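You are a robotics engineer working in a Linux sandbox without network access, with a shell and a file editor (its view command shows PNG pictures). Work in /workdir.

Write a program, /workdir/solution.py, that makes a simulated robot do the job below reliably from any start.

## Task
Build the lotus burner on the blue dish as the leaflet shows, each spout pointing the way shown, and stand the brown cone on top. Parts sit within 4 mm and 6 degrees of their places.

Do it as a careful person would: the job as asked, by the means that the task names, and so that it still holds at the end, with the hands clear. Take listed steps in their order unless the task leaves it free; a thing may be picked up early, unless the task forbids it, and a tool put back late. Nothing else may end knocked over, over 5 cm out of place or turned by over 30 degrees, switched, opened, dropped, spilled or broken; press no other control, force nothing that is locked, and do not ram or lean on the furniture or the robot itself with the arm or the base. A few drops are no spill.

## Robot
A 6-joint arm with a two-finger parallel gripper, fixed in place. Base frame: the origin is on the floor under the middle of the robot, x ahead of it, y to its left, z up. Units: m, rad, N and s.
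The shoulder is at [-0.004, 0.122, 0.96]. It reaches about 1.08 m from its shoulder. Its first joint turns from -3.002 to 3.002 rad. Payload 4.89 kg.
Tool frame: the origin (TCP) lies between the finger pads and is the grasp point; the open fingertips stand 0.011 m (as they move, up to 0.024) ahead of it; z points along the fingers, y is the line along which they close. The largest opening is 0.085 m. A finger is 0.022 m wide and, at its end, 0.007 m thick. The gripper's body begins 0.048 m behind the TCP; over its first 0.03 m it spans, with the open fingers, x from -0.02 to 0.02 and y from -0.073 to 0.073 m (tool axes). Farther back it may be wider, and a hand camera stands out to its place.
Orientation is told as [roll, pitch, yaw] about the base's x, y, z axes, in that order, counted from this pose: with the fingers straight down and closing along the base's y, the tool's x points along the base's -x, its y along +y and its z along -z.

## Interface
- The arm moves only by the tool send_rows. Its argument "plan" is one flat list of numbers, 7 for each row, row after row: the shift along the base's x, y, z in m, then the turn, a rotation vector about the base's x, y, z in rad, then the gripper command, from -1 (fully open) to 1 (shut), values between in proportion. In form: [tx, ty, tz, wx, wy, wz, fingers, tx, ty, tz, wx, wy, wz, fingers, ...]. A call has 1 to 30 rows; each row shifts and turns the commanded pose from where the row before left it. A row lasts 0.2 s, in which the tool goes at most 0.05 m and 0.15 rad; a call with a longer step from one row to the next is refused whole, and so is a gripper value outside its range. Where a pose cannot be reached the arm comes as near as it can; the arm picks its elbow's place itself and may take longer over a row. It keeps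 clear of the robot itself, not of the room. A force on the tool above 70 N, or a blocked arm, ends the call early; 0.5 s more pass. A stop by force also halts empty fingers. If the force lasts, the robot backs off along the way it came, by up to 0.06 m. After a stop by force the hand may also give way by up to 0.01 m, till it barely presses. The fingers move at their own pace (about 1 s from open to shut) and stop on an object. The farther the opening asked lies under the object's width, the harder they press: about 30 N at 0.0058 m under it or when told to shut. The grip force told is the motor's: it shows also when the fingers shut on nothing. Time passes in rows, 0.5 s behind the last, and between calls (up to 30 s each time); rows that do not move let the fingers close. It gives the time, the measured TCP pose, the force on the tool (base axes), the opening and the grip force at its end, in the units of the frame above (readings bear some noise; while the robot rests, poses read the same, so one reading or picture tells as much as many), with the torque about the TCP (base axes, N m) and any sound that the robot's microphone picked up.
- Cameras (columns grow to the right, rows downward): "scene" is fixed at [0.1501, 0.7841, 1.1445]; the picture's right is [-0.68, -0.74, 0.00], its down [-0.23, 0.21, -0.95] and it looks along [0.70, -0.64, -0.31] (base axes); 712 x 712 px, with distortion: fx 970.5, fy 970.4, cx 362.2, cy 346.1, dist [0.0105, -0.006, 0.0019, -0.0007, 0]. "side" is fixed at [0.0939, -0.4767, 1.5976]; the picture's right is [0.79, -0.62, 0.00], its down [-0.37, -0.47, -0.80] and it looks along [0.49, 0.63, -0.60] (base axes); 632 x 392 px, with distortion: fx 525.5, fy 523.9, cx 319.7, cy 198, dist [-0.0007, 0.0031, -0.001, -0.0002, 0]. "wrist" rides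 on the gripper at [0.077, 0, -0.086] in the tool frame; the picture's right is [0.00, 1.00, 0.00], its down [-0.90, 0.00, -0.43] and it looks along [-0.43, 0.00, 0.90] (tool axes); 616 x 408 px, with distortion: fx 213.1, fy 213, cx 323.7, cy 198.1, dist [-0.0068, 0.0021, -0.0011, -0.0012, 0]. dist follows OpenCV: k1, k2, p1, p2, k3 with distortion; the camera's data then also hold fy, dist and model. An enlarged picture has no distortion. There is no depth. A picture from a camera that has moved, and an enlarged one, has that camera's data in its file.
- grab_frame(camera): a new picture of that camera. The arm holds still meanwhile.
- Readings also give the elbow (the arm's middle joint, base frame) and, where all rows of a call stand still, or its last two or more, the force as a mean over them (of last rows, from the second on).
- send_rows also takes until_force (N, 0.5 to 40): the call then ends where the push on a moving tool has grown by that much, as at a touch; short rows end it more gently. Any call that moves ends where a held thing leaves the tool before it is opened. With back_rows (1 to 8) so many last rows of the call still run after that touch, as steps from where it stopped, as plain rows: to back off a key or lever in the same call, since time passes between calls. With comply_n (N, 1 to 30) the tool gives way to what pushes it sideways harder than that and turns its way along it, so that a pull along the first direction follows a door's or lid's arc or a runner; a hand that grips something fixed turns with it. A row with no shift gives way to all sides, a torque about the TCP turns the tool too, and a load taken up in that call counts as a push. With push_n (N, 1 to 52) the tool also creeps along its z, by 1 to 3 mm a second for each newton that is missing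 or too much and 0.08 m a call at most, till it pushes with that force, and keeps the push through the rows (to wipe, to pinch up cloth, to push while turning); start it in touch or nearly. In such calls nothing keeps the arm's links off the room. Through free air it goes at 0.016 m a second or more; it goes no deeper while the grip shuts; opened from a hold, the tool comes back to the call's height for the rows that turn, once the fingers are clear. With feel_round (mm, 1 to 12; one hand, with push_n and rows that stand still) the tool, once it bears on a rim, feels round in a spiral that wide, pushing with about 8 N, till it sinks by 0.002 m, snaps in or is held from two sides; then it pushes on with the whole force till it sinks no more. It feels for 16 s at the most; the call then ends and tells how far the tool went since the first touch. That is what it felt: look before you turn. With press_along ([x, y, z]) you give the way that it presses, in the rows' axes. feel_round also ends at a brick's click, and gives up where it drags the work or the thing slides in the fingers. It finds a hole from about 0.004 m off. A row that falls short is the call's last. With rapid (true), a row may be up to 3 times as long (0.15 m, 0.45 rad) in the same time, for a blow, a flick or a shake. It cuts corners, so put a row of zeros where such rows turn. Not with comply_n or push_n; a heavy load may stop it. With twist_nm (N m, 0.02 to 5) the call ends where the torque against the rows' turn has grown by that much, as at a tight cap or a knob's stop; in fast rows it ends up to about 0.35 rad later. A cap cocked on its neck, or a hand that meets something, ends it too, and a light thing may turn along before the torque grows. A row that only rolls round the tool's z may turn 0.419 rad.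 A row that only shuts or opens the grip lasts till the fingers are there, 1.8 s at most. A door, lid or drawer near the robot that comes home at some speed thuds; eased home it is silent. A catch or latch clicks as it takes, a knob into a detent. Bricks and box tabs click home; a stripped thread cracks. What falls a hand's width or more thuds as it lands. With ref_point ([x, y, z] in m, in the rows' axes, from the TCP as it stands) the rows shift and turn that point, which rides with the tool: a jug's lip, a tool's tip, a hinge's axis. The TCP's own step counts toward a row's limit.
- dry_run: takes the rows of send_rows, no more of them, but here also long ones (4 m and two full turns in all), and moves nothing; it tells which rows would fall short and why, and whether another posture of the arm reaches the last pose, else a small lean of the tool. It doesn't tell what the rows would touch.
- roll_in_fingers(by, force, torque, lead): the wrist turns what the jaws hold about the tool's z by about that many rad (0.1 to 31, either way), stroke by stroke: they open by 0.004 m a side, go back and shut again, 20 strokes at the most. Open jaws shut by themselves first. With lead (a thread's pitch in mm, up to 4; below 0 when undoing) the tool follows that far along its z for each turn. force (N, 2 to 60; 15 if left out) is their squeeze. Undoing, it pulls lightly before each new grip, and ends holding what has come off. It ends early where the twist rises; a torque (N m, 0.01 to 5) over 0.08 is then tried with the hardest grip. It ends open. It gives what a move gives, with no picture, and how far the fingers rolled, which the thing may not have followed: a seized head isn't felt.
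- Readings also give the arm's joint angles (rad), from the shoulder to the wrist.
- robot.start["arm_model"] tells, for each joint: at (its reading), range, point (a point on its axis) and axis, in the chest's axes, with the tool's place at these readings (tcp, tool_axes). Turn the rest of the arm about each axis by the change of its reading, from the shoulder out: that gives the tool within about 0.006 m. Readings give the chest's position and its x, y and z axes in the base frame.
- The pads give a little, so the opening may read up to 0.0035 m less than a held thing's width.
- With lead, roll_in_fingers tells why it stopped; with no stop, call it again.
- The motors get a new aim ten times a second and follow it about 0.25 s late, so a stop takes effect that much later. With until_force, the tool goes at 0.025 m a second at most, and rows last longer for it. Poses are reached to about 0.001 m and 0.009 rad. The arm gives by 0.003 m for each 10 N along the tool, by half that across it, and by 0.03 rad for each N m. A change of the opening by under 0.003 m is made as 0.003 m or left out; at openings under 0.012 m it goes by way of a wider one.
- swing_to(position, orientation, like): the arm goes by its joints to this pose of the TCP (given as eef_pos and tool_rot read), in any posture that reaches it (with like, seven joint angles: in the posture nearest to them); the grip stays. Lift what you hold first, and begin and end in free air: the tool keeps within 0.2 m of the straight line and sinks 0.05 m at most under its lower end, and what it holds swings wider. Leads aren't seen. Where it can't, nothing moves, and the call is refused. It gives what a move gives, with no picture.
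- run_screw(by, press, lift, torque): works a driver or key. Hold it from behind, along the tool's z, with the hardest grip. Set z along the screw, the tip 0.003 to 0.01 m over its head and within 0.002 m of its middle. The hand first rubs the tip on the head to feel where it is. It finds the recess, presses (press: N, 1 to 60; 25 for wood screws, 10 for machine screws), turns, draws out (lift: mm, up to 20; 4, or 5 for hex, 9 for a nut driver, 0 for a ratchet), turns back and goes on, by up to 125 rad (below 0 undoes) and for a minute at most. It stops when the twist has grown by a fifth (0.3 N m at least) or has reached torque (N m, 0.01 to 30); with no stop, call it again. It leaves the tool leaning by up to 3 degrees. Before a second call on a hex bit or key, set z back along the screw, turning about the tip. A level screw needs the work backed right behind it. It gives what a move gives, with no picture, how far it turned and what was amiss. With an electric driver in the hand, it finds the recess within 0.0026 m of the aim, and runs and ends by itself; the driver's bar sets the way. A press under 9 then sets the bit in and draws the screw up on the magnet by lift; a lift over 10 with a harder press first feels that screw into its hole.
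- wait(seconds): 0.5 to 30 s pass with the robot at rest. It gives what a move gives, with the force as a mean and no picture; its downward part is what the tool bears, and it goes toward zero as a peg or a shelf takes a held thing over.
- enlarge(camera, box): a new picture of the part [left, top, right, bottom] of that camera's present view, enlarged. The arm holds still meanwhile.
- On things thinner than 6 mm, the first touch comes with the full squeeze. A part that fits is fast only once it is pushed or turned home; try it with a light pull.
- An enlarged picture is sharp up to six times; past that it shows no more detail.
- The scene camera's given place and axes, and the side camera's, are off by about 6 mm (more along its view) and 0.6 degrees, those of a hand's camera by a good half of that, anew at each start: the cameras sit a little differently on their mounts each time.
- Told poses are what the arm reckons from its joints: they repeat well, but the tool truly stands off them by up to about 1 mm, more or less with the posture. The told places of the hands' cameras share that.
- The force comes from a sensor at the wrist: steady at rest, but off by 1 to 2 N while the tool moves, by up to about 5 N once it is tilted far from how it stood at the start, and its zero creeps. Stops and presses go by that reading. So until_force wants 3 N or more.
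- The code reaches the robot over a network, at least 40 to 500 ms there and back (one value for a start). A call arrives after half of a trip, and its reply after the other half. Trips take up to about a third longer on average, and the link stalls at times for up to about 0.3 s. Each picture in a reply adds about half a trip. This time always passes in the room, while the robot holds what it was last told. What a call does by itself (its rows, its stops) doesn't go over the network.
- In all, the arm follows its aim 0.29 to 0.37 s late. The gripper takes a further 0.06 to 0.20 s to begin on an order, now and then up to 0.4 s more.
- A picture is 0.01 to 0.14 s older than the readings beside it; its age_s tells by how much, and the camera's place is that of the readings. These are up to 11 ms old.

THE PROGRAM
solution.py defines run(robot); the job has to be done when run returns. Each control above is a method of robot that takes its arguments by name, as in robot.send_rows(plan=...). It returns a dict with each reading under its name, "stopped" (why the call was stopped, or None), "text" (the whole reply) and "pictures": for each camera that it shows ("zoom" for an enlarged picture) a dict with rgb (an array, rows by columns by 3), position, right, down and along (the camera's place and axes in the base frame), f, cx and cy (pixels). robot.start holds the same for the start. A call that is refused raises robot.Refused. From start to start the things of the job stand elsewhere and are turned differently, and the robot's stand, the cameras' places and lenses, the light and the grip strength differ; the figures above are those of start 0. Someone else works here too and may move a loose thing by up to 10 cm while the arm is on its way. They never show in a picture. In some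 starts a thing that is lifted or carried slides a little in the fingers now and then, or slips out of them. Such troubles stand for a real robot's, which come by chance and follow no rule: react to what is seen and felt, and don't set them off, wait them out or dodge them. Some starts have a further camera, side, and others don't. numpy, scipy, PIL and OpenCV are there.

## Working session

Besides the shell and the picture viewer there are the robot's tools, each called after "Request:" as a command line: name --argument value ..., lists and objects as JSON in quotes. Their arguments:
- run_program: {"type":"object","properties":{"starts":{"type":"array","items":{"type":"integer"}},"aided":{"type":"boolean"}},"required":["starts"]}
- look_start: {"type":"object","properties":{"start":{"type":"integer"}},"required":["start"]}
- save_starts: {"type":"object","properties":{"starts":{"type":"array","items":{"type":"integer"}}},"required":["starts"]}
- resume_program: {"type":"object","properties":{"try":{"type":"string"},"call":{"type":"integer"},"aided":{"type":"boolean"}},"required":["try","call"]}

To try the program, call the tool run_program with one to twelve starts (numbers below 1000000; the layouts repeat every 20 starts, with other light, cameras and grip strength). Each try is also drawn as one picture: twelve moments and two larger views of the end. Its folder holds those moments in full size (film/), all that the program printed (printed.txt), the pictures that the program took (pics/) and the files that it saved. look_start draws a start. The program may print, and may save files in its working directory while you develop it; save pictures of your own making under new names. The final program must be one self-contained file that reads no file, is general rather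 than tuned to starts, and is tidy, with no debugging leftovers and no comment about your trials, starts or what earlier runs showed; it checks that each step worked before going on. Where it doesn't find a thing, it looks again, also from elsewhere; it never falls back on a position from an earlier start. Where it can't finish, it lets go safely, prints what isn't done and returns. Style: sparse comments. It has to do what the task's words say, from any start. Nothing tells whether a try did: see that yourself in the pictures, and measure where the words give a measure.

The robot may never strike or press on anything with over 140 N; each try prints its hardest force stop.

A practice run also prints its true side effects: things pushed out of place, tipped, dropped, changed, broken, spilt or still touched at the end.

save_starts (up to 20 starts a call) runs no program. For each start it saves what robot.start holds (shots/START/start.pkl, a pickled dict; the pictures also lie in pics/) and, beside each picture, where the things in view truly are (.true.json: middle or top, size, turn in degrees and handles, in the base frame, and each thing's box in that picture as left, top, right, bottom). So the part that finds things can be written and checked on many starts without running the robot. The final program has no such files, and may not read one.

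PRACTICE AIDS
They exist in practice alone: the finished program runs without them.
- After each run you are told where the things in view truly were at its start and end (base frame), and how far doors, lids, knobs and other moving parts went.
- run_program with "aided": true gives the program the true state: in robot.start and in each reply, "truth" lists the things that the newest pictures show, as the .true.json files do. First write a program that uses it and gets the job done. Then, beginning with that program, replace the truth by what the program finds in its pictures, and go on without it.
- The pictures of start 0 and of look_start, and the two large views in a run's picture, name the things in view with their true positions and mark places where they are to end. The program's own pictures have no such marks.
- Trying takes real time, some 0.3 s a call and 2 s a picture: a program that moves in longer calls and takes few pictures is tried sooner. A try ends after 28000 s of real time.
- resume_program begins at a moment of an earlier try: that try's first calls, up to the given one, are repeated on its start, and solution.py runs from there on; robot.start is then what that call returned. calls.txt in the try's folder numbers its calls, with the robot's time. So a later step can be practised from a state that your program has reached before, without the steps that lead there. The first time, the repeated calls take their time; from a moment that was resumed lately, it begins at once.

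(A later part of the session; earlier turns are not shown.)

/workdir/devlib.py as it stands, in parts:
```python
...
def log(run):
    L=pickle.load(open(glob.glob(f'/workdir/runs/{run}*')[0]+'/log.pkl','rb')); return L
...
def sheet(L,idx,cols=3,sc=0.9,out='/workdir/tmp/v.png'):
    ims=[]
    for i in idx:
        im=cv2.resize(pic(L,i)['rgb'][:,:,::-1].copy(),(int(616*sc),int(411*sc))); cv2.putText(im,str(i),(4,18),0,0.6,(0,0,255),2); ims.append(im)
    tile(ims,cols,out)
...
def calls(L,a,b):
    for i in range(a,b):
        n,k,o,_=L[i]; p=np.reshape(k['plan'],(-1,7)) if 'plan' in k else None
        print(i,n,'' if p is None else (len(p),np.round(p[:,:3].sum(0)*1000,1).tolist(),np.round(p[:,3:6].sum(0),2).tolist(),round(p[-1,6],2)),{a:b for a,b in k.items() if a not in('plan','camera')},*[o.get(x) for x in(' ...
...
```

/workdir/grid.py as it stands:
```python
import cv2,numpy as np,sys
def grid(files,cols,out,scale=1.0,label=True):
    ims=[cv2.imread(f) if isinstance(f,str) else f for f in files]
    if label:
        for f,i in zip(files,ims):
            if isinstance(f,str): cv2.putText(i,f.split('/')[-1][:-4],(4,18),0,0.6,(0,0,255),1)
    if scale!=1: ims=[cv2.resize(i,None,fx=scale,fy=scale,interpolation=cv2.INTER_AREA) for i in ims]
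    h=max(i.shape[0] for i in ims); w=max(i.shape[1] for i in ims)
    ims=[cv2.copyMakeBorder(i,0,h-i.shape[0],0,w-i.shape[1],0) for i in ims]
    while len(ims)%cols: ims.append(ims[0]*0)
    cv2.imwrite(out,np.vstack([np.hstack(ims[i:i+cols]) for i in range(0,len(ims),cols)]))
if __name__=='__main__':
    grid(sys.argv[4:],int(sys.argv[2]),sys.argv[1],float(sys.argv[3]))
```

```bash
cd /workdir && cat src/p1_core.py src/p2_view.py src/p3_fit.py src/p4_shapes.py
```

```text
"""Builds the lotus burner: stems into the dish, bowls onto the stems, the cone on top."""
import itertools

import cv2
import numpy as np
from scipy.ndimage import binary_closing, binary_dilation, binary_opening, maximum_filter1d, minimum_filter1d
from scipy.optimize import least_squares
from scipy.spatial import KDTree
from scipy.spatial.transform import Rotation

MM = 0.001
DEG = np.pi / 180
UP = np.array([0.0, 0.0, 1.0])


class Trouble(Exception):
    """A step went wrong and has to be taken again."""

    weight = 1


class DeadEnd(Trouble):
    """Trying again is not likely to help."""

    weight = 5


# ---------------------------------------------------------------- geometry

def turn(vector):
    return Rotation.from_rotvec(vector).as_matrix()


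def rotvec(matrix):
    return Rotation.from_matrix(matrix).as_rotvec()


def about_z(angle):
    return turn([0.0, 0.0, angle])


def wrap(angle):
    return (angle + np.pi) % (2 * np.pi) - np.pi


def length(v):
    return np.linalg.norm(v, axis=-1)


def unit(v):
    return v / (length(v)[..., None] + 1e-12)


def span(reach, step):
    return np.arange(-round(reach / step), round(reach / step) + 1) * step


def lattice(x=(0,), y=(0,), z=(0,), roll=(0,), pitch=(0,), yaw=(0,)):
    return np.array(list(itertools.product(x, y, z, roll, pitch, yaw)), float)


class Pose:
    def __init__(self, p, R=None):
        self.p = np.array(p, float)
        self.R = np.eye(3) if R is None else np.array(R, float)

    def __call__(self, points):
        return np.asarray(points) @ self.R.T + self.p

    def __mul__(self, other):
        return Pose(self(other.p), self.R @ other.R)

    def inverse(self):
        return Pose(-self.p @ self.R, self.R.T)

    def shifted(self, shift):
        return Pose(self.p + shift, self.R)

    def at_height(self, z):
        return Pose([*self.p[:2], z], self.R)

    def varied(self, frame, x):
        """Shifted by x[:3] and turned by x[3:], both in that frame."""
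        R = turn(frame.R @ x[3:])
        return Pose(frame(x[:3]) + R @ (self.p - frame.p), R @ self.R)

    @property
    def axis(self):
        return self.R[:, 2]

    @property
    def heading(self):
        return np.arctan2(self.R[1, 0], self.R[0, 0])

    @property
    def tilt(self):
        return np.arccos(np.clip(self.R[2, 2], -1, 1))


def close(a, b, distance, angle):
    return length(a.p - b.p) < distance and length(rotvec(a.R @ b.R.T)) < angle


def ring(radius, z, n=24, centre=(0, 0), phase=0.0):
    a = phase + np.arange(n) * 2 * np.pi / n
    return np.c_[centre[0] + radius * np.cos(a), centre[1] + radius * np.sin(a), np.full(n, z)]


def circle(radius, z, n=24, centre=(0, 0)):
    """Edge samples are rows of a point and the edge's direction there."""
    return np.c_[ring(radius, z, n, centre), ring(1.0, 0.0, n, phase=np.pi / 2)]


def polyline(corners, n, weights=None):
    """n edge samples along a chain of corners, shared out by the links' lengths or weights."""
    links = np.diff(corners, axis=0)
    way = np.r_[0, np.cumsum(length(links) if weights is None else weights)]
    at = np.interp((np.arange(n) + 0.5) / n * way[-1], way, np.arange(len(way)))
    i = at.astype(int)
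    return np.c_[corners[i] + links[i] * (at - i)[:, None], unit(links[i])]


def block(low, high, step):
    axes = [np.linspace(a, b, int(np.ceil((b - a) / step)) + 1) for a, b in zip(low, high)]
    return np.stack(np.meshgrid(*axes), -1).reshape(-1, 3)
# ---------------------------------------------------------------- pictures

# Mean and spread of log(R/G), log(B/G) and log(G), counted from the table's wood.
COLOURS = {
    "wood": ((0.0, 0.0, -0.1), (0.04, 0.07, 0.35)),
    "white": ((-0.17, 0.29, 0.4), (0.06, 0.08, 0.35)),
    "blue": ((-0.42, 0.38, -0.6), (0.2, 0.1, 0.4)),
    "green": ((-0.42, 0.02, -0.15), (0.16, 0.11, 0.4)),
    "yellow": ((-0.05, -0.36, 0.1), (0.045, 0.16, 0.3)),
    "pink": ((0.15, 0.27, 0.0), (0.1, 0.08, 0.4)),
    "brass": ((0.16, -0.9, -0.2), (0.11, 0.35, 0.5)),
    "brown": ((0.13, -0.01, -1.25), (0.09, 0.14, 0.42)),
}


class View:
    """A picture with the pose of its camera."""

    def __init__(self, picture, mount=np.zeros(6)):
        self.rgb = picture["rgb"].astype(np.float32)
        self.size = np.array(self.rgb.shape[1::-1])
        self.f, self.centre = picture["f"], np.array([picture["cx"], picture["cy"]])
        u, _, vt = np.linalg.svd(np.array([picture["right"], picture["down"], picture["along"]]).T)
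        self.told = Pose(picture["position"], u @ vt)
        self.remount(mount)
        self.smooth = cv2.GaussianBlur(16 * np.sqrt(self.rgb + 8), (0, 0), 0.8)
        self.hand, self.masks = [], None
        self.hide([])

    def remount(self, mount):
        self.eye = self.told * Pose(mount[:3], turn(mount[3:]))

    def project(self, points):
        q = (points - self.eye.p) @ self.eye.R
        return q[..., :2] / np.maximum(q[..., 2:], 0.01) * self.f + self.centre

    def scale(self, point):
        return self.f / max((point - self.eye.p) @ self.eye.axis, 0.01)

    def hide(self, bodies):
        """Leaves out what lies behind the hand and these convex bodies."""
        self.hidden = np.zeros(self.rgb.shape[:2], np.float32)
        for points in self.hand + bodies:
            if ((points - self.eye.p) @ self.eye.axis).min() > 0.01:
                cv2.fillConvexPoly(self.hidden, cv2.convexHull(self.project(points).astype(np.int32)), 1.0)

    @staticmethod
    def sample(image, uv):
        flat = uv.reshape(-1, 2).astype(np.float32)
        padded = np.resize(flat, (len(flat) // 512 + 1, 512, 2))
        values = cv2.remap(image, padded, None, cv2.INTER_LINEAR, borderMode=cv2.BORDER_REPLICATE)
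        return values.reshape((-1,) + image.shape[2:])[:len(flat)].reshape(uv.shape[:-1] + image.shape[2:])

    def within(self, uv):
        return ((uv > 3) & (uv < self.size - 4)).all(-1)

    def sees(self, uv):
        return self.within(uv) & (self.sample(self.hidden, uv) < 0.1)

    def mask(self, colour):
        """How likely each pixel is to have that colour."""
        if self.masks is None:
            r, g, b = cv2.split(np.log(cv2.GaussianBlur(self.rgb, (0, 0), 0.8) + 4))
            tone = np.dstack([r - g, b - g, g])
            pixels, wood = tone[::4, ::4].reshape(-1, 3), np.array([0.18, -0.33, 4.8])
            for window in (0.14, 0.1, 0.07):
                near = pixels[(np.abs(pixels - wood) < (window, 1.5 * window, 0.8)).all(1)]
                wood = np.median(near, 0) if len(near) > 0.02 * len(pixels) else wood
            tone -= wood
            odds = {name: np.exp(-0.5 * (((tone - mean) / spread) ** 2).sum(2)) / np.prod(spread)
                    for name, (mean, spread) in COLOURS.items()}
            total = sum(odds.values()) + 0.02
            self.masks = {name: (odd / total).astype(np.float32) for name, odd in odds.items()}
        return self.masks[colour]

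    def evidence(self, shape):
        """At half size: 1 where the shape's colour is, -1 where not, 0 where something else may be in front."""
        gaps = np.ones((2 * int(self.f / 160) + 1,) * 2)
        patch = cv2.morphologyEx((self.mask(shape.colour) > 0.5).astype(np.uint8), cv2.MORPH_CLOSE, gaps)
        if shape.has_spout:
            cv2.fillPoly(patch, cv2.findContours(patch, cv2.RETR_EXTERNAL, cv2.CHAIN_APPROX_SIMPLE)[0], 1)
        signs = np.where(self.hidden > 0, patch * (shape.colour != "brass"), 2.0 * patch - 1)
        return cv2.pyrDown(signs.astype(np.float32))

    def outline(self, pose, points, n):
        """Edge samples round a convex body, as this camera sees it; long straight sides get few."""
        uv = self.project(pose(points))
        order = cv2.convexHull(uv.astype(np.float32), returnPoints=False).ravel()
        order = np.r_[order, order[0]]
        links = length(np.diff(uv[order], axis=0))
        return polyline(points[order], n, np.minimum(links, 1.3 * min(cv2.minAreaRect(uv.astype(np.float32))[1])))

    def normals(self, pose, edges):
        points = pose(edges[:, :3])
        uv = self.project(points)
        along = unit(self.project(points + 1e-4 * edges[:, 3:] @ pose.R.T) - uv)
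        return uv, along[:, ::-1] * [-1, 1]

    def find_edges(self, uv, normal, reach):
        """The offset along each normal to the best edge within reach, and its strength."""
        steps = np.arange(-np.ceil(reach) - 1, np.ceil(reach) + 1.01, 0.5)
        profile = sum(self.sample(self.smooth, (uv + k * normal[:, ::-1] * [-1, 1])[:, None]
                                  + steps[:, None] * normal[:, None]) for k in (-2, 0, 2)) / 3
        slope = length(profile[:, 2:] - profile[:, :-2])
        before, here, after, steps = slope[:, :-2], slope[:, 1:-1], slope[:, 2:], steps[2:-2]
        merit = ((here > before) & (here >= after)) * np.sqrt(here) * np.exp(-(steps / reach) ** 2)
        best = np.arange(len(uv)), merit.argmax(1)
        bend = np.minimum(before[best] - 2 * here[best] + after[best], -1e-6)
        offset = steps[best[1]] + np.clip(0.25 * (before[best] - after[best]) / bend, -0.5, 0.5)
        return offset, here[best] * (merit[best] > 0)
def fit_edges(views, edges_in, place, x, reaches, prior):
    """Adjusts x till the model place(x) lies on the pictures' edges; also tells the share that does."""
    x, share = np.array(x, float), 0.0
    for reach in reaches:
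        pose, found, visible = place(x), [], 0
        for view in views:
            edges = edges_in(view, pose)
            uv, normal = view.normals(pose, edges)
            pixels = max(1.5, reach * view.scale(pose.p))
            offset, strength = view.find_edges(uv, normal, pixels)
            seen = view.sees(uv + pixels * normal) & view.sees(uv - pixels * normal)
            ok, visible = seen & (strength > 1.5), visible + seen.sum()
            found.append((view, edges[ok, :3], (uv + offset[:, None] * normal)[ok], normal[ok],
                          max(0.5, pixels / 4)))

        def misfit(y):
            at = place(y)
            return np.concatenate([((v.project(at(points)) - uv) * normal).sum(1) / spread
                                   for v, points, uv, normal, spread in found])

        def cost(y):
            r = misfit(y)
            return np.r_[np.sign(r) * np.sqrt(np.log1p(r * r)), prior(y)]

        if len(misfit(x)) < 3 * len(x):
            return x, 0.0
        x = least_squares(cost, x, x_scale=MM, max_nfev=10).x
        share = (np.abs(misfit(x)) < 2).sum() / max(visible, 1)
    return x, share


def refine(views, shape, pose, frame, spreads, reaches=(1.5 * MM, 0.8 * MM, 0.5 * MM)):
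    """Fits the pose to the edges; spreads tell how far it may be off in that frame (0: not at all)."""
    spreads = np.array(spreads, float)
    free = np.eye(6)[:, spreads > 0]
    x, share = fit_edges(views, shape.edges, lambda y: pose.varied(frame, free @ y), np.zeros(free.shape[1]),
                         reaches, lambda y: 3 * y / spreads[spreads > 0])
    return pose.varied(frame, free @ x), share


def scan(views, shape, pose, frame, moves, by_colour=False, costs=0.0):
    """The best of these moves of the pose in that frame, and its merit: 0 to 1, less the move's cost."""
    turns, merit, count = turn(moves[:, 3:]), 0.0, 0.0
    for view in views:
        edges = shape.outline(view, pose) if by_colour else shape.edges(view, pose)
        points = pose(edges[:, :3])
        across = unit(np.cross(edges[:, 3:] @ pose.R.T, points - view.eye.p))
        across *= np.sign((across * (points - pose(shape.middle))).sum(1))[:, None]
        across *= 1.5 * MM if by_colour else max(0.6 * MM, 1 / view.scale(pose.p))
        inner, outer = (view.project(frame(frame.inverse()(points + side * across) @ turns.transpose(0, 2, 1)
                                           + moves[:, None, :3])) for side in (-1, 1))
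        step = length(view.sample(view.smooth, inner) - view.sample(view.smooth, outer))
        step = np.sqrt(np.minimum(step / 30, 1))
        if by_colour:
            step *= view.sample(view.mask(shape.colour), inner)
        seen = view.sees(inner) & view.sees(outer)
        merit, count = merit + (step * seen).mean(1), count + seen.mean(1)
    merit = merit / np.maximum(count, 0.6) - costs
    return pose.varied(frame, moves[merit.argmax()]), merit.max()


def match(views, shape, pose):
    return scan(views, shape, pose, pose, lattice())[1]


def colour_share(views, colour, spots, points):
    """For each spot, how much of the points round it have that colour."""
    total, count = 0.0, 0.0
    for view in views:
        uv = view.project(spots[:, None] + points)
        seen = view.sees(uv)
        total, count = total + (view.sample(view.mask(colour), uv) * seen).mean(1), count + seen.mean(1)
    return total / np.maximum(count, 0.7)


def peaks(spots, values, least, apart, n):
    """Indices of the best spots, no two of them close together."""
    values, best = values.copy(), []
    while len(best) < n and len(values) and values.max() > least:
        best.append(values.argmax())
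        values[length(spots - spots[best[-1]]) < apart] = 0
    return best


class Silhouettes:
    """Fits a shape to the patches of its colour, however it lies."""

    def __init__(self, views, shape, point):
        self.views, self.shape, self.point = views, shape, point
        self.evidence = [view.evidence(shape) for view in views]

    def cover(self, pose):
        """The evidence under the shape in that pose, and the shape's area, both in square metres."""
        sums, pieces = np.zeros(2), [pose(piece) for piece in self.shape.pieces]
        for view, evidence in zip(self.views, self.evidence):
            drawn = np.zeros(evidence.shape, np.uint8)
            for piece in pieces:
                cv2.fillConvexPoly(drawn, cv2.convexHull((8 * view.project(piece)).astype(np.int32)), 1, shift=4)
            area = cv2.countNonZero(drawn) * (2 / view.scale(self.point)) ** 2
            sums += cv2.mean(evidence, drawn)[0] * area, area
        return sums

    def merit(self, pose):
        return self.cover(pose)[0]

    def quality(self, pose):
        evidence, area = self.cover(pose)
        return evidence / max(area, 1e-4)

    def climb(self, pose, steps, freedoms=6):
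        """Improves the pose by ever smaller moves about its middle."""
        moves = np.diag([1, 1, 1] + [2 / max(self.shape.height, 2 * self.shape.radius)] * 3)[:freedoms]
        best = self.merit(pose)
        for step in steps:
            before = -np.inf
            while best > before:
                before = best
                for move in step * np.vstack([moves, -moves]):
                    trial = pose.varied(Pose(pose(self.shape.middle), pose.R), move)
                    best, pose = max((best, pose), (self.merit(trial), trial), key=lambda t: t[0])
        return pose

    def spin(self, pose):
        spins = span(np.pi * self.shape.has_spout, 12 * DEG)
        return max((pose * Pose(np.zeros(3), about_z(a)) for a in spins), key=self.merit)

    def search(self):
        leans = [(0, 0), (180, 0)] + list(itertools.product((50, 95), range(0, 360, 40)))
        turns = [about_z(heading * DEG) @ turn([0, tilt * DEG, 0]) for tilt, heading in leans]
        poses = [self.climb(Pose(self.point - R @ self.shape.middle, R), (8 * MM, 4 * MM), 5) for R in turns]
        poses = [self.climb(self.spin(pose), (2 * MM, MM)) for pose in sorted(poses, key=self.merit)[-5:]]
        return self.climb(self.spin(max(poses, key=self.merit)), (2 * MM, MM, 0.5 * MM, 0.25 * MM))
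# ---------------------------------------------------------------- the kit

class Shape:
    """A round thing with its origin in the middle of its foot; the profile is (radius, height) in mm.

    A part also has its width in the fingers, the height of the fingertips when it is taken standing (tips),
    the heights at which it is taken lying (waists) and the tilts in degrees at which it can be set down (rests).
    """

    has_spout = False

    def __init__(self, name, colour, profile, sides=48):
        self.name, self.colour = name, colour
        radii, levels = np.array(profile).T * MM
        self.radius, self.height = radii.max(), levels[-1]
        self.middle = UP * (levels[0] + levels[-1]) / 2
        self.hull = np.vstack([ring(r, z, sides) for r, z in zip(radii, levels)])
        self.solid = np.vstack([ring(np.interp(z, levels, radii), z, 8 + int(self.radius / MM))
                                for z in np.arange(self.height, levels[0] - MM, -4 * MM)])
        self.core = np.outer(np.linspace(0.3, 0.95, 10), UP * self.height)
        self.marks, self.pieces = np.zeros((0, 6)), [self.hull[::max(sides // 16, 1)]]
        self.pose, self.held, self.placed, self.in_doubt = None, False, False, False

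    def lost(self, how):
        self.placed, self.in_doubt = False, True
        return Trouble(f"the {self.name} {how}")

    def outline(self, view, pose):
        return view.outline(pose, self.hull, 60)

    def edges(self, view, pose):
        from_above = pose.inverse()(view.eye.p)[2] > self.height
        return np.vstack([self.outline(view, pose), self.marks if from_above else self.marks[:0]])

    def body(self):
        return self.pose(self.solid)

    def ways_round(self):
        """Its pose, and any other that comes to the same."""
        return [self.pose]

    @property
    def fallen(self):
        return self.pose is not None and self.pose.tilt > DEG

    def pin_down(self, views, pose):
        """Fits it upright, from a place that is right to a few millimetres."""
        if self.has_spout:
            spins = span(np.pi, 3 * DEG)
            spouts = pose(turn(np.outer(spins, UP)) @ self.spout.mean(0))
            shown = maximum_filter1d(colour_share(views, self.colour, spouts, ring(2 * MM, 0, 4)), 15, mode="wrap")
            moves = lattice(span(1.6 * MM, 0.8 * MM), span(1.6 * MM, 0.8 * MM), yaw=spins)
            pose = scan(views, self, pose, pose, moves, costs=-0.1 * np.resize(shown, len(moves)))[0]
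        moves = lattice(span(2 * MM, 0.4 * MM), span(2 * MM, 0.4 * MM), yaw=span(3 * DEG * self.has_spout, DEG))
        pose = scan(views, self, pose, pose, moves)[0]
        return refine(views, self, pose, pose, [0.01, 0.01, 0, 0, 0, 0.1 * self.has_spout], (0.8 * MM, 0.5 * MM))[0]

    def standing(self, view):
        """Its pose near the known one, and whether the view bears that out."""
        moves = lattice(span(12 * MM, MM), span(12 * MM, MM))
        pose, merit = scan([view], self, self.pose, self.pose, moves, True)
        pose = self.pin_down([view], pose)
        return pose, merit > 0.4 and match([view], self, pose) > 0.7

    def in_hand(self, view, tool):
        """The same between the fingers, where it may have slid or swung."""
        pose, spin = self.pose, self.has_spout
        for moves in (lattice(span(3 * MM, 1.5 * MM), [0], np.arange(-6, 24) * MM, pitch=span(24 * DEG, 4 * DEG),
                              yaw=span(12 * DEG * spin, 4 * DEG)),
                      lattice(span(2 * MM, 0.5 * MM), span(0.5 * MM, 0.5 * MM), span(2 * MM, 0.5 * MM),
                              pitch=span(3 * DEG, 1.5 * DEG), yaw=span(4 * DEG * spin, 2 * DEG))):
            frame = Pose(pose(UP * (self.tips + self.height) / 2), tool.R)
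            costs = np.minimum(np.abs(moves) @ [10, 0, 10, 0, 0.3, 0.1], 0.05) + 0.3 * np.abs(moves[:, 4]) * (not spin)
            pose = scan([view], self, pose, frame, moves, costs=costs)[0]
        pose = refine([view], self, pose, frame, [0.002, 0.001, 0.002, 0.01, 0.03, 0.1 * spin])[0]
        return pose, match([view], self, pose) > 0.7

    def sits(self, base, seat, depth, spout=0.0):
        """Its foot goes depth deep into its base, to the point seat there; spout is told in the dish's axes."""
        self.base, self.seat, self.depth = base, np.array(seat), depth
        self.place = Pose(base.place(seat), about_z(spout))
        return self


class Dish(Shape):
    SOCKETS = np.array([(4, -10), (30, 29), (-17, 34)]) * MM
    PEBBLES = np.array([(-52, -12, 12.3, 11), (-40, -32, 11.3, 8)]) * MM
    FLOOR = 9 * MM

    def __init__(self):
        super().__init__("blue dish", "blue", [(80, 0), (85, 21)], 96)
        self.marks = np.vstack(
            [circle(84.95 * MM, 20.75 * MM, 48), circle(80.35 * MM, 22 * MM, 72)]
            + [circle(r, z, 24, (x, y)) for x, y, z, r in self.PEBBLES]
            + [circle(r * MM, z * MM, 20, at) for at in self.SOCKETS
               for r, z in ((12.5, 29), (8.25, 29), (6.25, 27))])
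        self.solid = np.vstack(
            [self.solid, ring(80 * MM, 22 * MM, 120), ring(78 * MM, 14 * MM, 120)]
            + [ring(r * MM, z * MM, 20, at) for at in self.SOCKETS
               for r, z in ((8, 29), (12.5, 29), (12.5, 22), (12.5, 15))]
            + [ring(k * r, z + up * r, 12, (x, y)) for x, y, z, r in self.PEBBLES for k, up in ((1, 0), (0.6, 0.6))])
        self.place = Pose(np.zeros(3))

    def edges(self, view, pose):
        return self.marks


class Stem(Shape):
    def __init__(self, name, height):
        super().__init__(name, "brass", [(5, 0), (5.9, 1.3), (5.9, height - 1.3), (5, height)])
        self.marks = circle(4.8 * MM, self.height, 24)
        self.width, self.tips = 12 * MM, max(self.height - 50 * MM, 25 * MM)
        self.waists, self.rests = np.linspace(0, self.height, 9), (0, 90)

    def ways_round(self):
        return [self.pose, self.pose * Pose(UP * self.height, turn([np.pi, 0, 0]))]

    def outline(self, view, pose):
        """The foot of a standing stem may be in a hole."""
        edges = view.outline(pose, self.hull, 80)
        return edges if pose.tilt > 0.3 else edges[edges[:, 2] > min(26 * MM, 0.45 * self.height)]

    def by_top(self, view, shifts):
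        """Its sides mirror the room, but its top is a smooth disc with a sharp rim, yellow or glaring."""
        rings = np.array([view.sample(view.smooth, view.project(self.pose(ring(r * MM, self.height)) + shifts[:, None]))
                          for r in (3.3, 4.1, 4.45, 4.8, 5.15, 5.5)])
        steps = length(np.diff(rings, axis=0))
        inside, rim = steps[0], steps[1:].max(0)
        red, green, blue = rings[1].mean(1).T
        merit = (rim / (rim + inside + 4)).mean(1) * np.minimum(4 - 4 * blue / green + (red > 250), 1)
        near = length(shifts - shifts[merit.argmax()]) < 2 * MM
        shift = np.average(shifts, 0, near * np.exp(30 * (merit - merit.max())))
        return self.pose.shifted(shift), merit.max() > 0.62

    def standing(self, view):
        pose, seen = self.by_top(view, lattice(span(12 * MM, 0.4 * MM), span(12 * MM, 0.4 * MM))[:, :3])
        pose, share = refine([view], self, pose, pose, [0.001, 0.001, 0, 0, 0, 0], (0.6 * MM, 0.4 * MM))
        return pose, seen and share > 0.2

    def in_hand(self, view, tool):
        shifts = lattice(y=span(1.5 * MM, 0.3 * MM), z=np.arange(-10, 52, 0.5) * MM)[:, :3]
        return self.by_top(view, shifts @ tool.R.T)


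class Bowl(Shape):
    """Twelve-sided, on a collar, with its spout along x."""

    has_spout = True

    def __init__(self, colour, r, with_ring=False):
        super().__init__(colour + " bowl", colour, [(r - 0.3, 18), (r + 0.1, 29.3), (r - 0.8, 30)], 12)
        side = np.array([(r - 1, 7.05, 27.7), (r + 10.7, 4.3, 27.5)]) * MM
        spout = polyline(np.vstack([side, side[::-1] * [1, -1, 1]]), 36)
        if with_ring:
            inside = [circle(15.8 * MM, 24.8 * MM, 28), circle(12.8 * MM, 23 * MM, 28)]
        else:
            inside = [polyline(np.array([(4, y, 19.5), (r - 8, y, 19.5)]) * MM @ about_z(a * DEG), 4)
                      for a in np.arange(22.5, 360, 45) for y in (-0.45, 0.45)]
        self.marks = np.vstack([polyline(ring((r - 3) * MM, 29.5 * MM, 12)[1:], 44), spout] + inside)
        self.core = ring((r - 2) * MM, 28 * MM, 12)
        self.spout = spout[4:-4:2, :3]
        collar = np.vstack([ring(11.5 * MM, z, 16) for z in (0, 18 * MM)])
        self.pieces += [collar, np.vstack([side, side * [1, -1, 1], side * [1, 1, 0.7], side * [1, -1, 0.7]])]
        self.solid = np.vstack([self.solid, collar, self.spout, self.spout - UP * 8 * MM])
        self.width, self.tips, self.waists, self.rests = (2 * r - 1) * MM, 7 * MM, [24 * MM], (0, 50, 68, 80, 180)


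class Cone(Shape):
    def __init__(self):
        super().__init__("brown cone", "brown", [(11.6, 0), (11.3, 5), (6.3, 34), (3.8, 40)])
        self.width, self.tips = 18 * MM, 16.5 * MM
        self.waists, self.rests = np.arange(18, 39, 4) * MM, (0, 100)


def kit():
    """The dish, and the parts in the leaflet's order."""
    dish = Dish()
    stems = [Stem(name + " stem", height).sits(dish, [*socket, dish.FLOOR], 20 * MM)
             for name, height, socket in zip(("short", "medium", "long"), (46, 82, 118), dish.SOCKETS)]
    bowls = [bowl.sits(stem, UP * (stem.height - 14 * MM), 14 * MM, spout * DEG) for bowl, stem, spout in
             zip((Bowl("green", 29), Bowl("yellow", 26), Bowl("pink", 23, True)), stems, (-108, -123.7, -6.1))]
    return dish, stems + bowls + [Cone().sits(bowls[-1], UP * 18 * MM, 12 * MM)]
```

```bash
cd /workdir && cat devlib.py dbg.py x4.py x3.py; ls runs | tail -30; cat runs/018_start148/printed.txt | head -60
```

```text
import pickle,glob,os,sys,numpy as np,cv2
from grid import grid
np.set_printoptions(suppress=True,linewidth=170,precision=2)
def load(path):
    L=pickle.load(open(path+'/log.pkl','rb')); return {n:(p,l) for n,p,l in L}
def build(parts=None):
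    fs=sorted(glob.glob('/workdir/src/p*.py'))
    return '\n\n'.join(open(f).read().rstrip()+'\n' for f in fs[:parts])
def draw(v,pts,sc=1,im=None,col=(0,0,255),gain=1.3):
    if im is None: im=cv2.resize(np.clip(v.rgb[:,:,::-1]*gain,0,255).astype(np.uint8),None,fx=sc,fy=sc,interpolation=cv2.INTER_CUBIC)
    for p in (v.project(pts)+0.5)*sc-0.5:
        if abs(p).max()<1e4: cv2.circle(im,(int(p[0]*16),int(p[1]*16)),14,col,-1,cv2.LINE_AA,4)
    return im
def log(run):
    L=pickle.load(open(glob.glob(f'/workdir/runs/{run}*')[0]+'/log.pkl','rb')); return L
def pic(L,i):
    p=dict(list(L[i][3].values())[0]); p['rgb']=cv2.imdecode(p['rgb'],1); return p
def sheet(L,idx,cols=3,sc=0.9,out='/workdir/tmp/v.png'):
    ims=[]
    for i in idx:
        im=cv2.resize(pic(L,i)['rgb'][:,:,::-1].copy(),(int(616*sc),int(411*sc))); cv2.putText(im,str(i),(4,18),0,0.6,(0,0,255),2); ims.append(im)
    tile(ims,cols,out)
def tile(ims,cols,out='/workdir/tmp/v.png'):
    ims=ims+[ims[0]*0]*(-len(ims)%cols)
    cv2.imwrite(out,np.vstack([np.hstack(ims[i:i+cols]) for i in range(0,len(ims),cols)]))
def calls(L,a,b):
    for i in range(a,b):
        n,k,o,_=L[i]; p=np.reshape(k['plan'],(-1,7)) if 'plan' in k else None
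        print(i,n,'' if p is None else (len(p),np.round(p[:,:3].sum(0)*1000,1).tolist(),np.round(p[:,3:6].sum(0),2).tolist(),round(p[-1,6],2)),{a:b for a,b in k.items() if a not in('plan','camera')},*[o.get(x) for x in('time_s','eef_pos','contact_force','width','gripper_force','stopped') if x in o])
def restore(ns,L,i):
    """A Job in the state it had when picture i was taken; its robot hands out that picture."""
    class R:
        start={**L[0][2],'pictures':{'wrist':{**L[0][3]['wrist'],'rgb':cv2.imdecode(L[0][3]['wrist']['rgb'],1)}}}
        def enlarge(s,**k): return {'pictures':{'zoom':pic(L,i)}}
    j=ns['Job'](R()); Pose=ns['Pose']; s=L[i][2]['snap']; P=lambda q: None if q is None else Pose(*q)
    j.arm.state=[L[k][2] for k in range(i) if 'eef_pos' in L[k][2]][-1]
    j.arm.mount,j.table,j.arm.hold,j.calibrated=s['mount'],s['table'],P(s['hold']),True
    j.fixtures=dict(s.get('fixtures',{}))
    for t in j.parts+[j.dish]:
        q,t.held,t.placed=s['things'][t.name]; t.pose=P(q)
        if t.held: j.arm.held=t
    return j
def tru(L,i,name):
    for k in range(i,-1,-1):
        for t in L[k][2].get('truth',[]):
            if t['name'].startswith(name.split()[0]) and 'size' in t: return t


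# ======== development only
import pickle as _pk, time as _tm, traceback as _tb, sys as _sys
np.set_printoptions(suppress=True, precision=2, linewidth=170)
_LOG = []; _T = {}; _J = []
class _Rec:
    def __init__(s, r):
        s._r = r; s.start = r.start; s.Refused = r.Refused
        if 'wrist' not in (s.start.get('pictures') or {}):
            s.start = {**r.wait(seconds=0.5), 'pictures': {c: r.grab_frame(camera=c)['pictures'][c] for c in ('scene', 'wrist')}}
        s._note('start', {}, s.start)
    def _note(s, n, k, o):
        _LOG.append((n, k, {a: b for a, b in o.items() if a != 'pictures'}, {c: {**p, 'rgb': cv2.imencode('.png', p['rgb'], [cv2.IMWRITE_PNG_COMPRESSION, 6])[1]} for c, p in (o.get('pictures') or {}).items()}))
        if o.get('pictures') and _J:
            j = _J[0]; P = lambda q: None if q is None else (q.p, q.R)
            _LOG[-1][2]['snap'] = dict(things={t.name: (P(t.pose), t.held, t.placed) for t in j.parts + [j.dish]}, mount=j.arm.mount, table=j.table, hold=P(j.arm.hold), fixtures=dict(j.fixtures), by=[f.name for f in _tb.extract_stack()[:-2] if f.name != 'f'][-5:])
        if o.get('stopped') and 'until_force' not in k: print('STOP', o['stopped'])
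        for l in o.get('text', '').split('\n'):
            if 'sound' in l.lower() or 'heard' in l.lower(): print(l[:150])
        for t in o.get('truth', []):
            if 'size' in t: _T[t['name']] = t
    def __getattr__(s, n):
        def f(**k):
            o = getattr(s._r, n)(**k); s._note(n, k, o); return o
        return f
_DET = open('detail.txt', 'w'); _print = print
def _say(*a): _print('#%d' % (len(_LOG) - 1), *a, file=_DET, flush=True)
def print(*a): _print('#%d' % (len(_LOG) - 1), *a); _say('!!', *a)
def _rel(a, b):
    d = a.inverse() * b; return np.r_[d.p * 1000, rotvec(d.R) / DEG]
def _wrap(cls, name, after):
    old = getattr(cls, name)
    def f(s, *a, **k):
        pre = {'hold': getattr(s, 'arm', s).hold, 'poses': {t.name: t.pose for t in (s.parts + [s.dish] if hasattr(s, 'parts') else [])}}
        r = old(s, *a, **k); after(s, a, r, pre); return r
    setattr(cls, name, f)
_last = {}
_refine, _scan = refine, scan
def refine(*a, **k):
    r = _refine(*a, **k); _last['share'] = round(float(r[1]), 2); _last['fit'] = r[0]; return r
def scan(*a, **k):
    r = _scan(*a, **k); _last['col' if len(a) > 5 else 'con'] = round(float(r[1]), 2); _last.setdefault('seq', []).append(round(float(r[1]), 2)); return r
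def _truth(part):
    t = [t for n, t in _T.items() if n.startswith(part.name.split()[0])]
    if not t or part.pose is None: return ''
    c = part.pose(UP * (0.042 if 'cone' in part.name else part.height) / 2 + np.array([0.006 * part.has_spout, 0, 0]))
    return 'vs truth %s %s' % (np.round((c - t[0]['centre']) * 1000, 1), round(wrap(part.pose.heading - t[0]['yaw'] * DEG) / DEG, 1) if part.has_spout else '')
_wrap(Bench, 'calibrate', lambda s, a, r, p: _say('cal', s.dish.pose.p * 1000, round(s.dish.pose.heading / DEG, 1), s.arm.mount * 1000))
_wrap(Bench, 'survey', lambda s, a, r, p: _say('survey', [(q.name[:3], None if q.pose is None else np.round(q.pose.p[:2] * 1000).tolist()) for q in s.parts if not q.placed], list(s.fixtures)))
_wrap(Bench, 'sight', lambda s, a, r, p: _say('  sight', a[0].name, r, _last['seq'][-1], _last['share'], (_last['fit'].p - p['poses'][a[0].name].p)[:2] * 1000, round(wrap(_last['fit'].heading - p['poses'][a[0].name].heading) / DEG, 1), _truth(a[0])))
_wrap(Bench, 'follow_dish', lambda s, a, r, p: _say('  dish', r, _last['share'], _rel(p['poses']['blue dish'], _last['fit'])[[0, 1, 5]]))
_wrap(Job, 'grasping', lambda s, a, r, p: _say('grasp', a[0].name, r[0] and ('yaw', round(lean_and_yaw(r[0])[3] / DEG), 'lean', round(180 - r[0].tilt / DEG), 'in part', round(180 - (a[0].pose.inverse() * r[0]).tilt / DEG)), 'room', round(r[1] * 1000, 1)))
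def _mh(s, a, r, p):
    q = s.arm.hold; h = p['hold']
    if (not r and h.tilt > 2.8) or length(q.p - h.p) > 0.003 or length(rotvec(q.R @ h.R.T)) > 0.05: print('hold', s.arm.held.name, r, (q.p - h.p) * 1000, rotvec(q.R @ h.R.T) / DEG)
    _say('  hold' if h.tilt > 2.8 else '  leaning hold', r, _last['seq'][-1], _last['share'], 'foot', (q.p - h.p) * 1000, 'rot', rotvec(q.R @ h.R.T) / DEG, 'w', s.arm.width, _truth(s.arm.held))
_wrap(Job, 'measure_hold', _mh)
_lg = Job.let_go
def _lg2(s, level):
    part = s.arm.held
    if s.arm.hold.tilt < 2.8:
        s.arm.close_up(part.body()); print('before letting go', part.name, 'tilt', round(part.pose.tilt / DEG), 'true', _tt(part), _truth(part))
    return _lg(s, level)
Job.let_go = _lg2
_wrap(Job, 'pick_fallen', lambda s, a, r, p: (s.arm.close_up(a[0].body()), print('lifted', a[0].name, 'tilt', round(a[0].pose.tilt / DEG), 'true', _tt(a[0]), _truth(a[0]), 'waist', round(a[0].pose.inverse()(s.arm.pose([0, 0, 0.018]))[2] * 1000))))
_wrap(Job, 'park', lambda s, a, r, p: print('parked', a[0].name, round(a[0].pose.tilt / DEG), 'true', _tt(a[0])))
def _tt(part):
    t = [t for n, t in _T.items() if n.startswith(part.name.split()[0])]; return t[0].get('tilt') if t else None
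_q = {}
_srch = Silhouettes.search
def _s2(s):
    r = _srch(s); _q['q'] = round(s.quality(r), 2); _say('   search', s.shape.name, len(s.views), r(s.shape.middle) * 1000, round(r.tilt / DEG), _q['q']); return r
Silhouettes.search = _s2
_wrap(Bench, 'find_anyhow', lambda s, a, r, p: print('found', a[0].name, None if a[0].pose is None else round(a[0].pose.tilt / DEG), 'true', _tt(a[0]), 'q', _q.get('q'), _truth(a[0])[9:].split(']')[0]))
_wrap(Job, 'in_the_way', lambda s, a, r, p: print('in the way of', a[0].name, ':', r.name))
def _fl(s, a, r, p):
    if s.held and (not r or a[1:2] == (5,)):
        g = _J[0].goal(s.held) if s.held.base.pose else Pose([0, 0, 0]); _say('  feel', r, (s.held.pose.p - g.p) * 1000, 'F', s.state['contact_force'])
_wrap(Arm, 'feel', _fl)
_wrap(Arm, 'feel_round', lambda s, a, r, p: (print('felt round', s.held.name, (s.held.pose.p - _J[0].goal(s.held).p) * 1000, s.state['contact_force']), _say([l[2].get('text') for l in _LOG[-2:] if 'feel_round' in l[1]])))
_wrap(Job, 'place', lambda s, a, r, p: _say('PLACED', a[0].name, _rel(s.dish.pose * a[0].place, a[0].pose), 't', s.arm.state['time_s']))
_init = Job.__init__
def _i(s, r): _init(s, r); _J.append(s)
Job.__init__ = _i
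def _final():
    d = _T.get('blue pond dish'); j = _J[0]
    if not d: return
    D = Pose([*d['centre'][:2], 0.74], about_z(d['yaw'] * DEG)); out = []
    for part in j.parts:
        t = [t for n, t in _T.items() if n.startswith(part.name.split()[0])]
        if not t: continue
        g = D * part.place; c = g(UP * (0.042 if 'cone' in part.name else part.height) / 2 + np.array([0.006 * part.has_spout, 0, 0]))
        out.append('%s %.1f' % (part.name[:3], length(c - t[0]['centre']) * 1000) + ('/%.0f' % (wrap(t[0]['yaw'] * DEG - g.heading) / DEG) if part.has_spout else '') + (' tilt %s' % t[0]['tilt'] if t[0].get('tilt', 0) > 1.5 else ''))
    print('TRUE', ', '.join(out))
_run = run
def run(robot):
    t = _tm.process_time()
    try: _run(_Rec(robot))
    except Exception: _tb.print_exc(file=_sys.stdout)
    _final()
    print('cpu', round(_tm.process_time() - t), 'calls', len(_LOG))
    _pk.dump(_LOG, open('log.pkl', 'wb'))
# fault injector: aims beside the hole
_aim = Job.aim; _rng = np.random.default_rng(1); _off = {}
def _aim2(s, part, goal, lift):
    a = _off.setdefault(part.name, _rng.uniform(0, 7) + s.table * 1e4)
    return _aim(s, part, goal, lift).shifted(1.8 * MM * np.array([np.cos(a), np.sin(a), 0]))
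Job.aim = _aim2
# fault injector: lets chosen parts fall once
_DROP = {'p': 0.45}
_getattr = _Rec.__getattr__
def _ga(s, n):
    f = _getattr(s, n)
    if n != 'send_rows': return f
    def g(**k):
        if 'rng' not in _DROP:
            rng = _DROP['rng'] = np.random.default_rng(int(abs(sum(s.start['pictures']['scene']['position'])) * 1e6))
            _DROP['plan'] = {q.name: [rng.choice([0, 1, 1, 1, 1, 2]), rng.uniform(0.1, 0.9)] for q in _J[0].parts if rng.random() < _DROP['p']}
        arm = _J[0].arm; rows = np.reshape(k['plan'], (-1, 7))
        if arm.held and arm.held.name in _DROP['plan'] and len(rows) > 2 and 'until_force' not in k:
            d = _DROP['plan'][arm.held.name]; d[0] -= 1
            if d[0] < 0:
                del _DROP['plan'][arm.held.name]
                m = max(int((d[1] if len(rows) > 7 else 0.9) * min(len(rows), 27)), 1); rows = rows[:m + 1].copy()
                rows[-1, 6] = 1 - 2 * (arm.width + 0.005) / WIDEST
                f(plan=rows.ravel().tolist()); s.wait(seconds=0.5)
                o = dict(f(plan=[0, 0, 0, 0, 0, 0, 1])); o['stopped'] = 'the held thing left the tool'
                _say('DROPPED', arm.held.name)
                return o
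        return f(**k)
    return g
_Rec.__getattr__ = _ga
011_start134
011_start135
012_start126
012_start131
012_start132
012_start133
012_start135
012_start136
013_start121
013_start122
013_start126
013_start129
014_start136
015_start131
016_start133
017_start137
017_start138
017_start139
017_start140
017_start141
017_start142
017_start143
017_start144
017_start145
017_start146
017_start147
017_start148
018_start145
018_start147
018_start148
#70 hold medium stem True [ 0.    0.39 14.2 ] [-0. -0. -0.]
#143 hold green bowl True [-1.66  0.5   3.21] [ 0.08 -2.96  0.15]
#147 hold green bowl True [-3.82 -0.32  4.22] [ 0.02 -8.76 -0.2 ]
#147 the green bowl needs another grip
#150 hold green bowl True [ 2.77  0.35 -1.27] [-0.38  5.83 -0.43]
#160 parked green bowl 0 true 0
#216 hold yellow bowl True [-1.92 -0.06  4.56] [-0.16 -4.77  0.37]
#307 The burner is built.
#307 TRUE sho 0.3, med 0.5, lon 0.4, gre 0.9/1, yel 0.8/1, pin 0.9/0, bro 0.6
#307 cpu 44 calls 308
```

```bash
cd /workdir && grep -n "" runs/018_start148/detail.txt | sed -n 60,110p | cut -c1-220; cat runs/018_start145/printed.txt runs/018_start147/printed.txt | cut -c1-200
```

```text
60:#156   feel False [-118.93  -81.85  -40.91] F [-0.5, 0.1, 0.0]
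61:#160   sight green bowl True 0.97 0.98 [-0.28 -0.32] -0.5 vs truth [-0.6 -0.1 -0.1] -0.6
62:#160 !! parked green bowl 0 true 0
63:#161 grasp green bowl ('yaw', -1, 'lean', 0, 'in part', 0) room 12.0
64:#161 grasp green bowl ('yaw', -1, 'lean', 0, 'in part', 0) room 9.9
65:#163 grasp green bowl ('yaw', -1, 'lean', 0, 'in part', 0) room 9.9
66:#165   sight green bowl True 0.96 0.83 [0.13 0.02] 0.7 vs truth [-0.5 -0.1 -0.1] 0.1
67:#169   sight green bowl True 0.94 0.82 [-0.41 -0.15] -0.9 vs truth [-0.9 -0.2 -0.1] -0.8
68:#176   hold True 0.92 0.76 foot [0.25 0.28 0.42] rot [-0.05 -0.11 -0.7 ] w 0.0564 vs truth [-1.5 -0.  -0.7] -0.1
69:#178   dish True 0.96 [-0.13 -0.01 -0.02]
70:#179   sight short stem True 0.81 0.97 [-0.15  0.06] 0.0 vs truth [-0.5  0.2 -0.1] 
71:#180   hold True 0.92 0.82 foot [-0.1   0.09  0.01] rot [-0.12 -0.12  0.46] w 0.0564 vs truth [-0.8  0.4 -0.9] -0.2
72:#182   hold True 0.93 0.82 foot [-0.29 -0.26  0.21] rot [0.07 0.04 0.06] w 0.0564 vs truth [-0.8  0.4 -0.7] -0.2
73:#188   hold True 0.92 0.8 foot [ 0.15  0.25 -0.63] rot [ 0.14 -0.04  0.04] w 0.0564 vs truth [-1.2  0.8 -0.3] -0.7
74:#191   feel False [-1.75 -0.16  0.29] F [1.5, 0.6, -0.6]
75:#195   sight green bowl True 0.94 0.89 [1.45 0.65] -0.1 vs truth [-1.4  1.1 -0.1] -0.8
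76:#195 PLACED green bowl [ 0.6  -0.25  0.    0.    0.   -0.06] t 309.7
77:#196 grasp yellow bowl ('yaw', -17, 'lean', 0, 'in part', 0) room 12.0
78:#196 grasp yellow bowl ('yaw', -42, 'lean', 0, 'in part', 0) room 11.5
79:#198 grasp yellow bowl ('yaw', -42, 'lean', 0, 'in part', 0) room 11.5
80:#200   sight yellow bowl True 0.94 0.9 [-0.15  0.33] -0.4 vs truth [-1.1  0.7 -0.1] 0.0
81:#204   sight yellow bowl True 0.88 0.88 [ 0.23 -0.14] -0.0 vs truth [-0.9  0.5 -0.1] 0.0
82:#212   hold True 0.88 0.76 foot [0.15 0.25 0.  ] rot [-0.21  0.2  -0.14] w 0.0504 vs truth [-0.5  1.2  0.4] 0.2
83:#214   dish True 0.99 [ 0.24 -0.   -0.01]
84:#215   sight medium stem True 0.74 0.86 [ 0.04 -0.01] 0.0 vs truth [ 0.4  0.1 -0.1] 
85:#216 !! hold yellow bowl True [-1.92 -0.06  4.56] [-0.16 -4.77  0.37]
86:#216   hold True 0.91 0.87 foot [-1.92 -0.06  4.56] rot [-0.16 -4.77  0.37] w 0.0504 vs truth [-1.   0.8  0.1] -0.5
87:#218   hold True 0.93 0.82 foot [ 0.51 -0.32  0.31] rot [-0.1  -0.02  0.22] w 0.0504 vs truth [-0.6  1.1 -0. ] 0.2
88:#222   hold True 0.94 0.8 foot [-0.12  0.43  0.07] rot [ 0.02 -0.08  0.  ] w 0.0504 vs truth [-0.3  1.   0.1] 0.2
89:#228   feel False [1.15 1.75 0.08] F [-0.3, 0.5, -0.6]
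90:#232   sight yellow bowl True 0.95 0.85 [-1.04 -0.93] -0.1 vs truth [-0.2  0.6 -0.1] -0.3
91:#232 PLACED yellow bowl [ 0.5  -0.93  0.    0.    0.    0.17] t 366.6
92:#233 grasp pink bowl ('yaw', 12, 'lean', 0, 'in part', 0) room 11.7
93:#233 grasp pink bowl ('yaw', 12, 'lean', 0, 'in part', 0) room 11.7
94:#235 grasp pink bowl ('yaw', 12, 'lean', 0, 'in part', 0) room 11.7
95:#237   sight pink bowl True 0.94 0.87 [-0.34  0.05] -0.7 vs truth [-0.6  0.1 -0.1] 0.4
96:#244   sight pink bowl True 0.92 0.83 [-0.35 -0.2 ] -0.1 vs truth [-0.9 -0.1 -0.1] 0.3
97:#249   hold True 0.93 0.85 foot [-0.89 -0.05  0.56] rot [ 0.24 -0.64  0.3 ] w 0.0444 vs truth [ 0.2  0.7 -1. ] 0.0
98:#251   dish True 0.97 [-0.06 -0.1  -0.02]
99:#252   sight long stem True 0.65 0.7 [-0.26  0.46] 0.0 vs truth [ 0.3 -0.2 -0.1] 
100:#253   hold True 0.92 0.84 foot [-0.27 -0.33 -0.31] rot [ 0.16 -0.05 -0.31] w 0.0444 vs truth [-0.2 -0.  -0.8] 0.5
101:#255   hold True 0.92 0.82 foot [-0.09  0.33 -0.13] rot [-0.03 -0.05 -0.14] w 0.0444 vs truth [ 0.4 -0.1  0.1] 0.1
102:#258   hold True 0.94 0.82 foot [ 0.12 -0.29  0.33] rot [0.04 0.01 0.74] w 0.0444 vs truth [-0.6 -0.  -0.7] -0.6
103:#261   feel False [-1.32  0.57 -0.57] F [-0.9, 0.1, 0.4]
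104:#265   sight pink bowl True 0.95 0.89 [ 1.31 -0.86] 0.2 vs truth [ 0.2 -0.4 -0.1] 0.1
105:#265 PLACED pink bowl [-0.16  0.22 -0.    0.    0.   -0.03] t 417.5
106:#266 grasp brown cone ('yaw', -103, 'lean', 0, 'in part', 0) room 12.0
107:#266 grasp brown cone ('yaw', -103, 'lean', 0, 'in part', 0) room 12.0
108:#268 grasp brown cone ('yaw', -103, 'lean', 0, 'in part', 0) room 12.0
109:#270   sight brown cone True 0.98 0.73 [-0.33 -0.11] 0.0 vs truth [ 0.3 -0.3 -0.1] 
110:#274   sight brown cone True 0.99 0.77 [-0.11 -0.05] 0.0 vs truth [ 0.2 -0.4 -0.1] 
#89 STOP stopped in row 5: it sank and bears again, or is held from two sides; the commanded pose is now the measured one
#90 felt round medium stem [-2.31 -3.02  0.26] [0.9, 0.3, 0.1]
#94 the medium stem does not sit right
#143 STOP stopped in row 4: the held thing left the tool; the commanded pose is now the measured one
#145 the long stem slipped out of the fingers
#169 found long stem 0 true 0 q 0.45 [ 0.5 -0.2 -0.6
#200 felt round long stem [-5.73 -0.72 -0.09] [3.0, -2.7, 4.0]
#204 the long stem does not sit right
#255 hold green bowl True [-0.74 -0.04  1.7 ] [ 0.04 -3.02  0.24]
#317 hold pink bowl True [-0.82 -0.03  3.97] [ 0.29 -0.45  0.04]
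#350 hold brown cone True [ 1.31  0.73 -2.67] [-0.06  1.05 -0.  ]
#377 The burner is built.
#377 TRUE sho 0.8, med 0.7, lon 0.7, gre 1.1/0, yel 0.5/-0, pin 0.7/1, bro 0.9
#377 cpu 61 calls 378
#49 STOP stopped in row 5: it sank and bears again, or is held from two sides; the commanded pose is now the measured one
#50 felt round short stem [-1.92 -3.84  0.18] [-4.8, -3.2, 1.1]
#54 the short stem does not sit right
#114 STOP stopped in row 5: it sank and bears again, or is held from two sides; the commanded pose is now the measured one
#115 felt round medium stem [-4.77  1.86  0.15] [1.5, 0.6, -0.4]
#119 the medium stem does not sit right
#214 felt round green bowl [-2.44 -0.02 -0.43] [2.2, -2.1, 5.4]
#321 The burner is built.
#321 TRUE sho 0.5, med 0.8, lon 0.5, gre 0.5/0, yel 0.3/1, pin 1.5/1, bro 1.1
#321 cpu 50 calls 322
```

```bash
cd /workdir && python3 -c "
from devlib import *
L=log('018_start148')
calls(L,128,152)
sheet(L,[i for i in range(130,152) if L[i][3]])
"
```

```text
128 send_rows (1, [0.0, 0.0, 0.0], [0.0, 0.0, 0.0], np.float64(-0.62)) {} 203.2 [0.8152, 0.1782, 0.9529] [-0.2, 0.3, -0.2] 0.0696 0.1 None
129 send_rows (1, [0.0, 0.0, 0.0], [0.0, 0.0, 0.0], np.float64(-0.62)) {} 204.2 [0.8152, 0.1782, 0.9529] [-0.1, 0.1, -0.1] 0.0696 0.2 None
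130 send_rows (14, [-169.1, -162.5, -144.7], [-0.0, -0.0, -0.86], np.float64(-0.62)) {} 208.0 [0.6462, 0.0152, 0.8079] [-0.4, -0.5, 0.1] 0.0696 0.0 None
131 enlarge  {'box': [269, 145, 381, 268]} None
132 enlarge  {'box': [24, 0, 616, 391]} None
133 send_rows (1, [0.0, -0.2, 0.3], [-0.0, -0.0, -0.01], np.float64(-0.62)) {} 209.9 [0.6462, 0.0152, 0.8081] [-0.1, -0.1, 0.5] 0.0696 0.0 None
134 send_rows (14, [0.0, -0.2, -41.8], [0.0, 0.0, -0.0], np.float64(-0.62)) {'until_force': 4} 213.5 [0.6462, 0.0152, 0.7664] [-0.4, 0.3, -0.8] 0.0696 0.1 None
135 enlarge  {'box': [251, 162, 400, 318]} None
136 send_rows (1, [0.2, -0.5, -0.1], [-0.0, -0.0, -0.0], np.float64(-0.62)) {} 215.0 [0.6471, 0.0148, 0.7663] [-0.6, 0.9, -0.8] 0.0696 0.1 None
137 send_rows (1, [-0.4, -0.1, -0.0], [-0.0, -0.0, 0.0], np.float64(-0.62)) {} 215.9 [0.6471, 0.0149, 0.7663] [-0.5, 0.7, -0.5] 0.0696 0.0 None
138 send_rows (1, [-0.4, -0.1, -0.0], [-0.0, -0.0, 0.0], np.float64(-0.62)) {} 216.9 [0.6458, 0.0142, 0.7665] [0.0, 0.3, -0.1] 0.0696 0.0 None
139 send_rows (1, [0.4, 0.3, -0.1], [-0.0, -0.0, 0.0], np.float64(-0.62)) {} 217.9 [0.6461, 0.0151, 0.7657] [0.4, 0.9, -0.7] 0.0696 0.1 None
140 send_rows (1, [0.0, 0.0, 0.0], [0.0, 0.0, 0.0], np.float64(1.0)) {} 220.1 [0.6461, 0.0152, 0.7663] [-0.1, 0.7, 0.0] 0.0564 22.1 None
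141 send_rows (1, [0.0, 0.0, 0.0], [0.0, 0.0, 0.0], np.float64(1.0)) {} 221.1 [0.6461, 0.0152, 0.7663] [-0.2, 0.6, 0.0] 0.0564 22.9 None
142 send_rows (7, [0.0, 0.0, 55.0], [0.0, 0.0, 0.0], np.float64(1.0)) {} 223.2 [0.6462, 0.0151, 0.8209] [-0.9, 0.5, -1.2] 0.0564 22.7 None
143 enlarge  {'box': [259, 157, 391, 310]} None
144 send_rows (26, [162.7, 128.3, 115.6], [-0.03, 0.07, -2.13], np.float64(1.0)) {} 230.5 [0.8095, 0.1424, 0.9364] [-0.5, -0.1, -1.2] 0.0564 22.8 None
145 enlarge  {'box': [279, 82, 383, 190]} None
146 enlarge  {'box': [309, 119, 369, 179]} None
147 enlarge  {'box': [261, 157, 391, 307]} None
148 send_rows (3, [-0.0, -0.1, 30.0], [-0.0, 0.0, -0.0], np.float64(1.0)) {} 233.8 [0.8091, 0.1425, 0.9665] [0.0, -0.3, -2.0] 0.0564 22.7 None
149 send_rows (28, [-159.1, -63.3, -147.5], [0.02, 0.15, 0.39], np.float64(1.0)) {} 240.7 [0.651, 0.0788, 0.8192] [-0.9, 1.0, -1.2] 0.0564 22.5 None
150 enlarge  {'box': [263, 160, 388, 304]} None
151 send_rows (2, [-1.9, 0.3, -21.7], [-0.0, -0.11, -0.01], np.float64(1.0)) {} 243.1 [0.6488, 0.0796, 0.7975] [0.1, 0.4, -1.0] 0.0564 23.0 None
```

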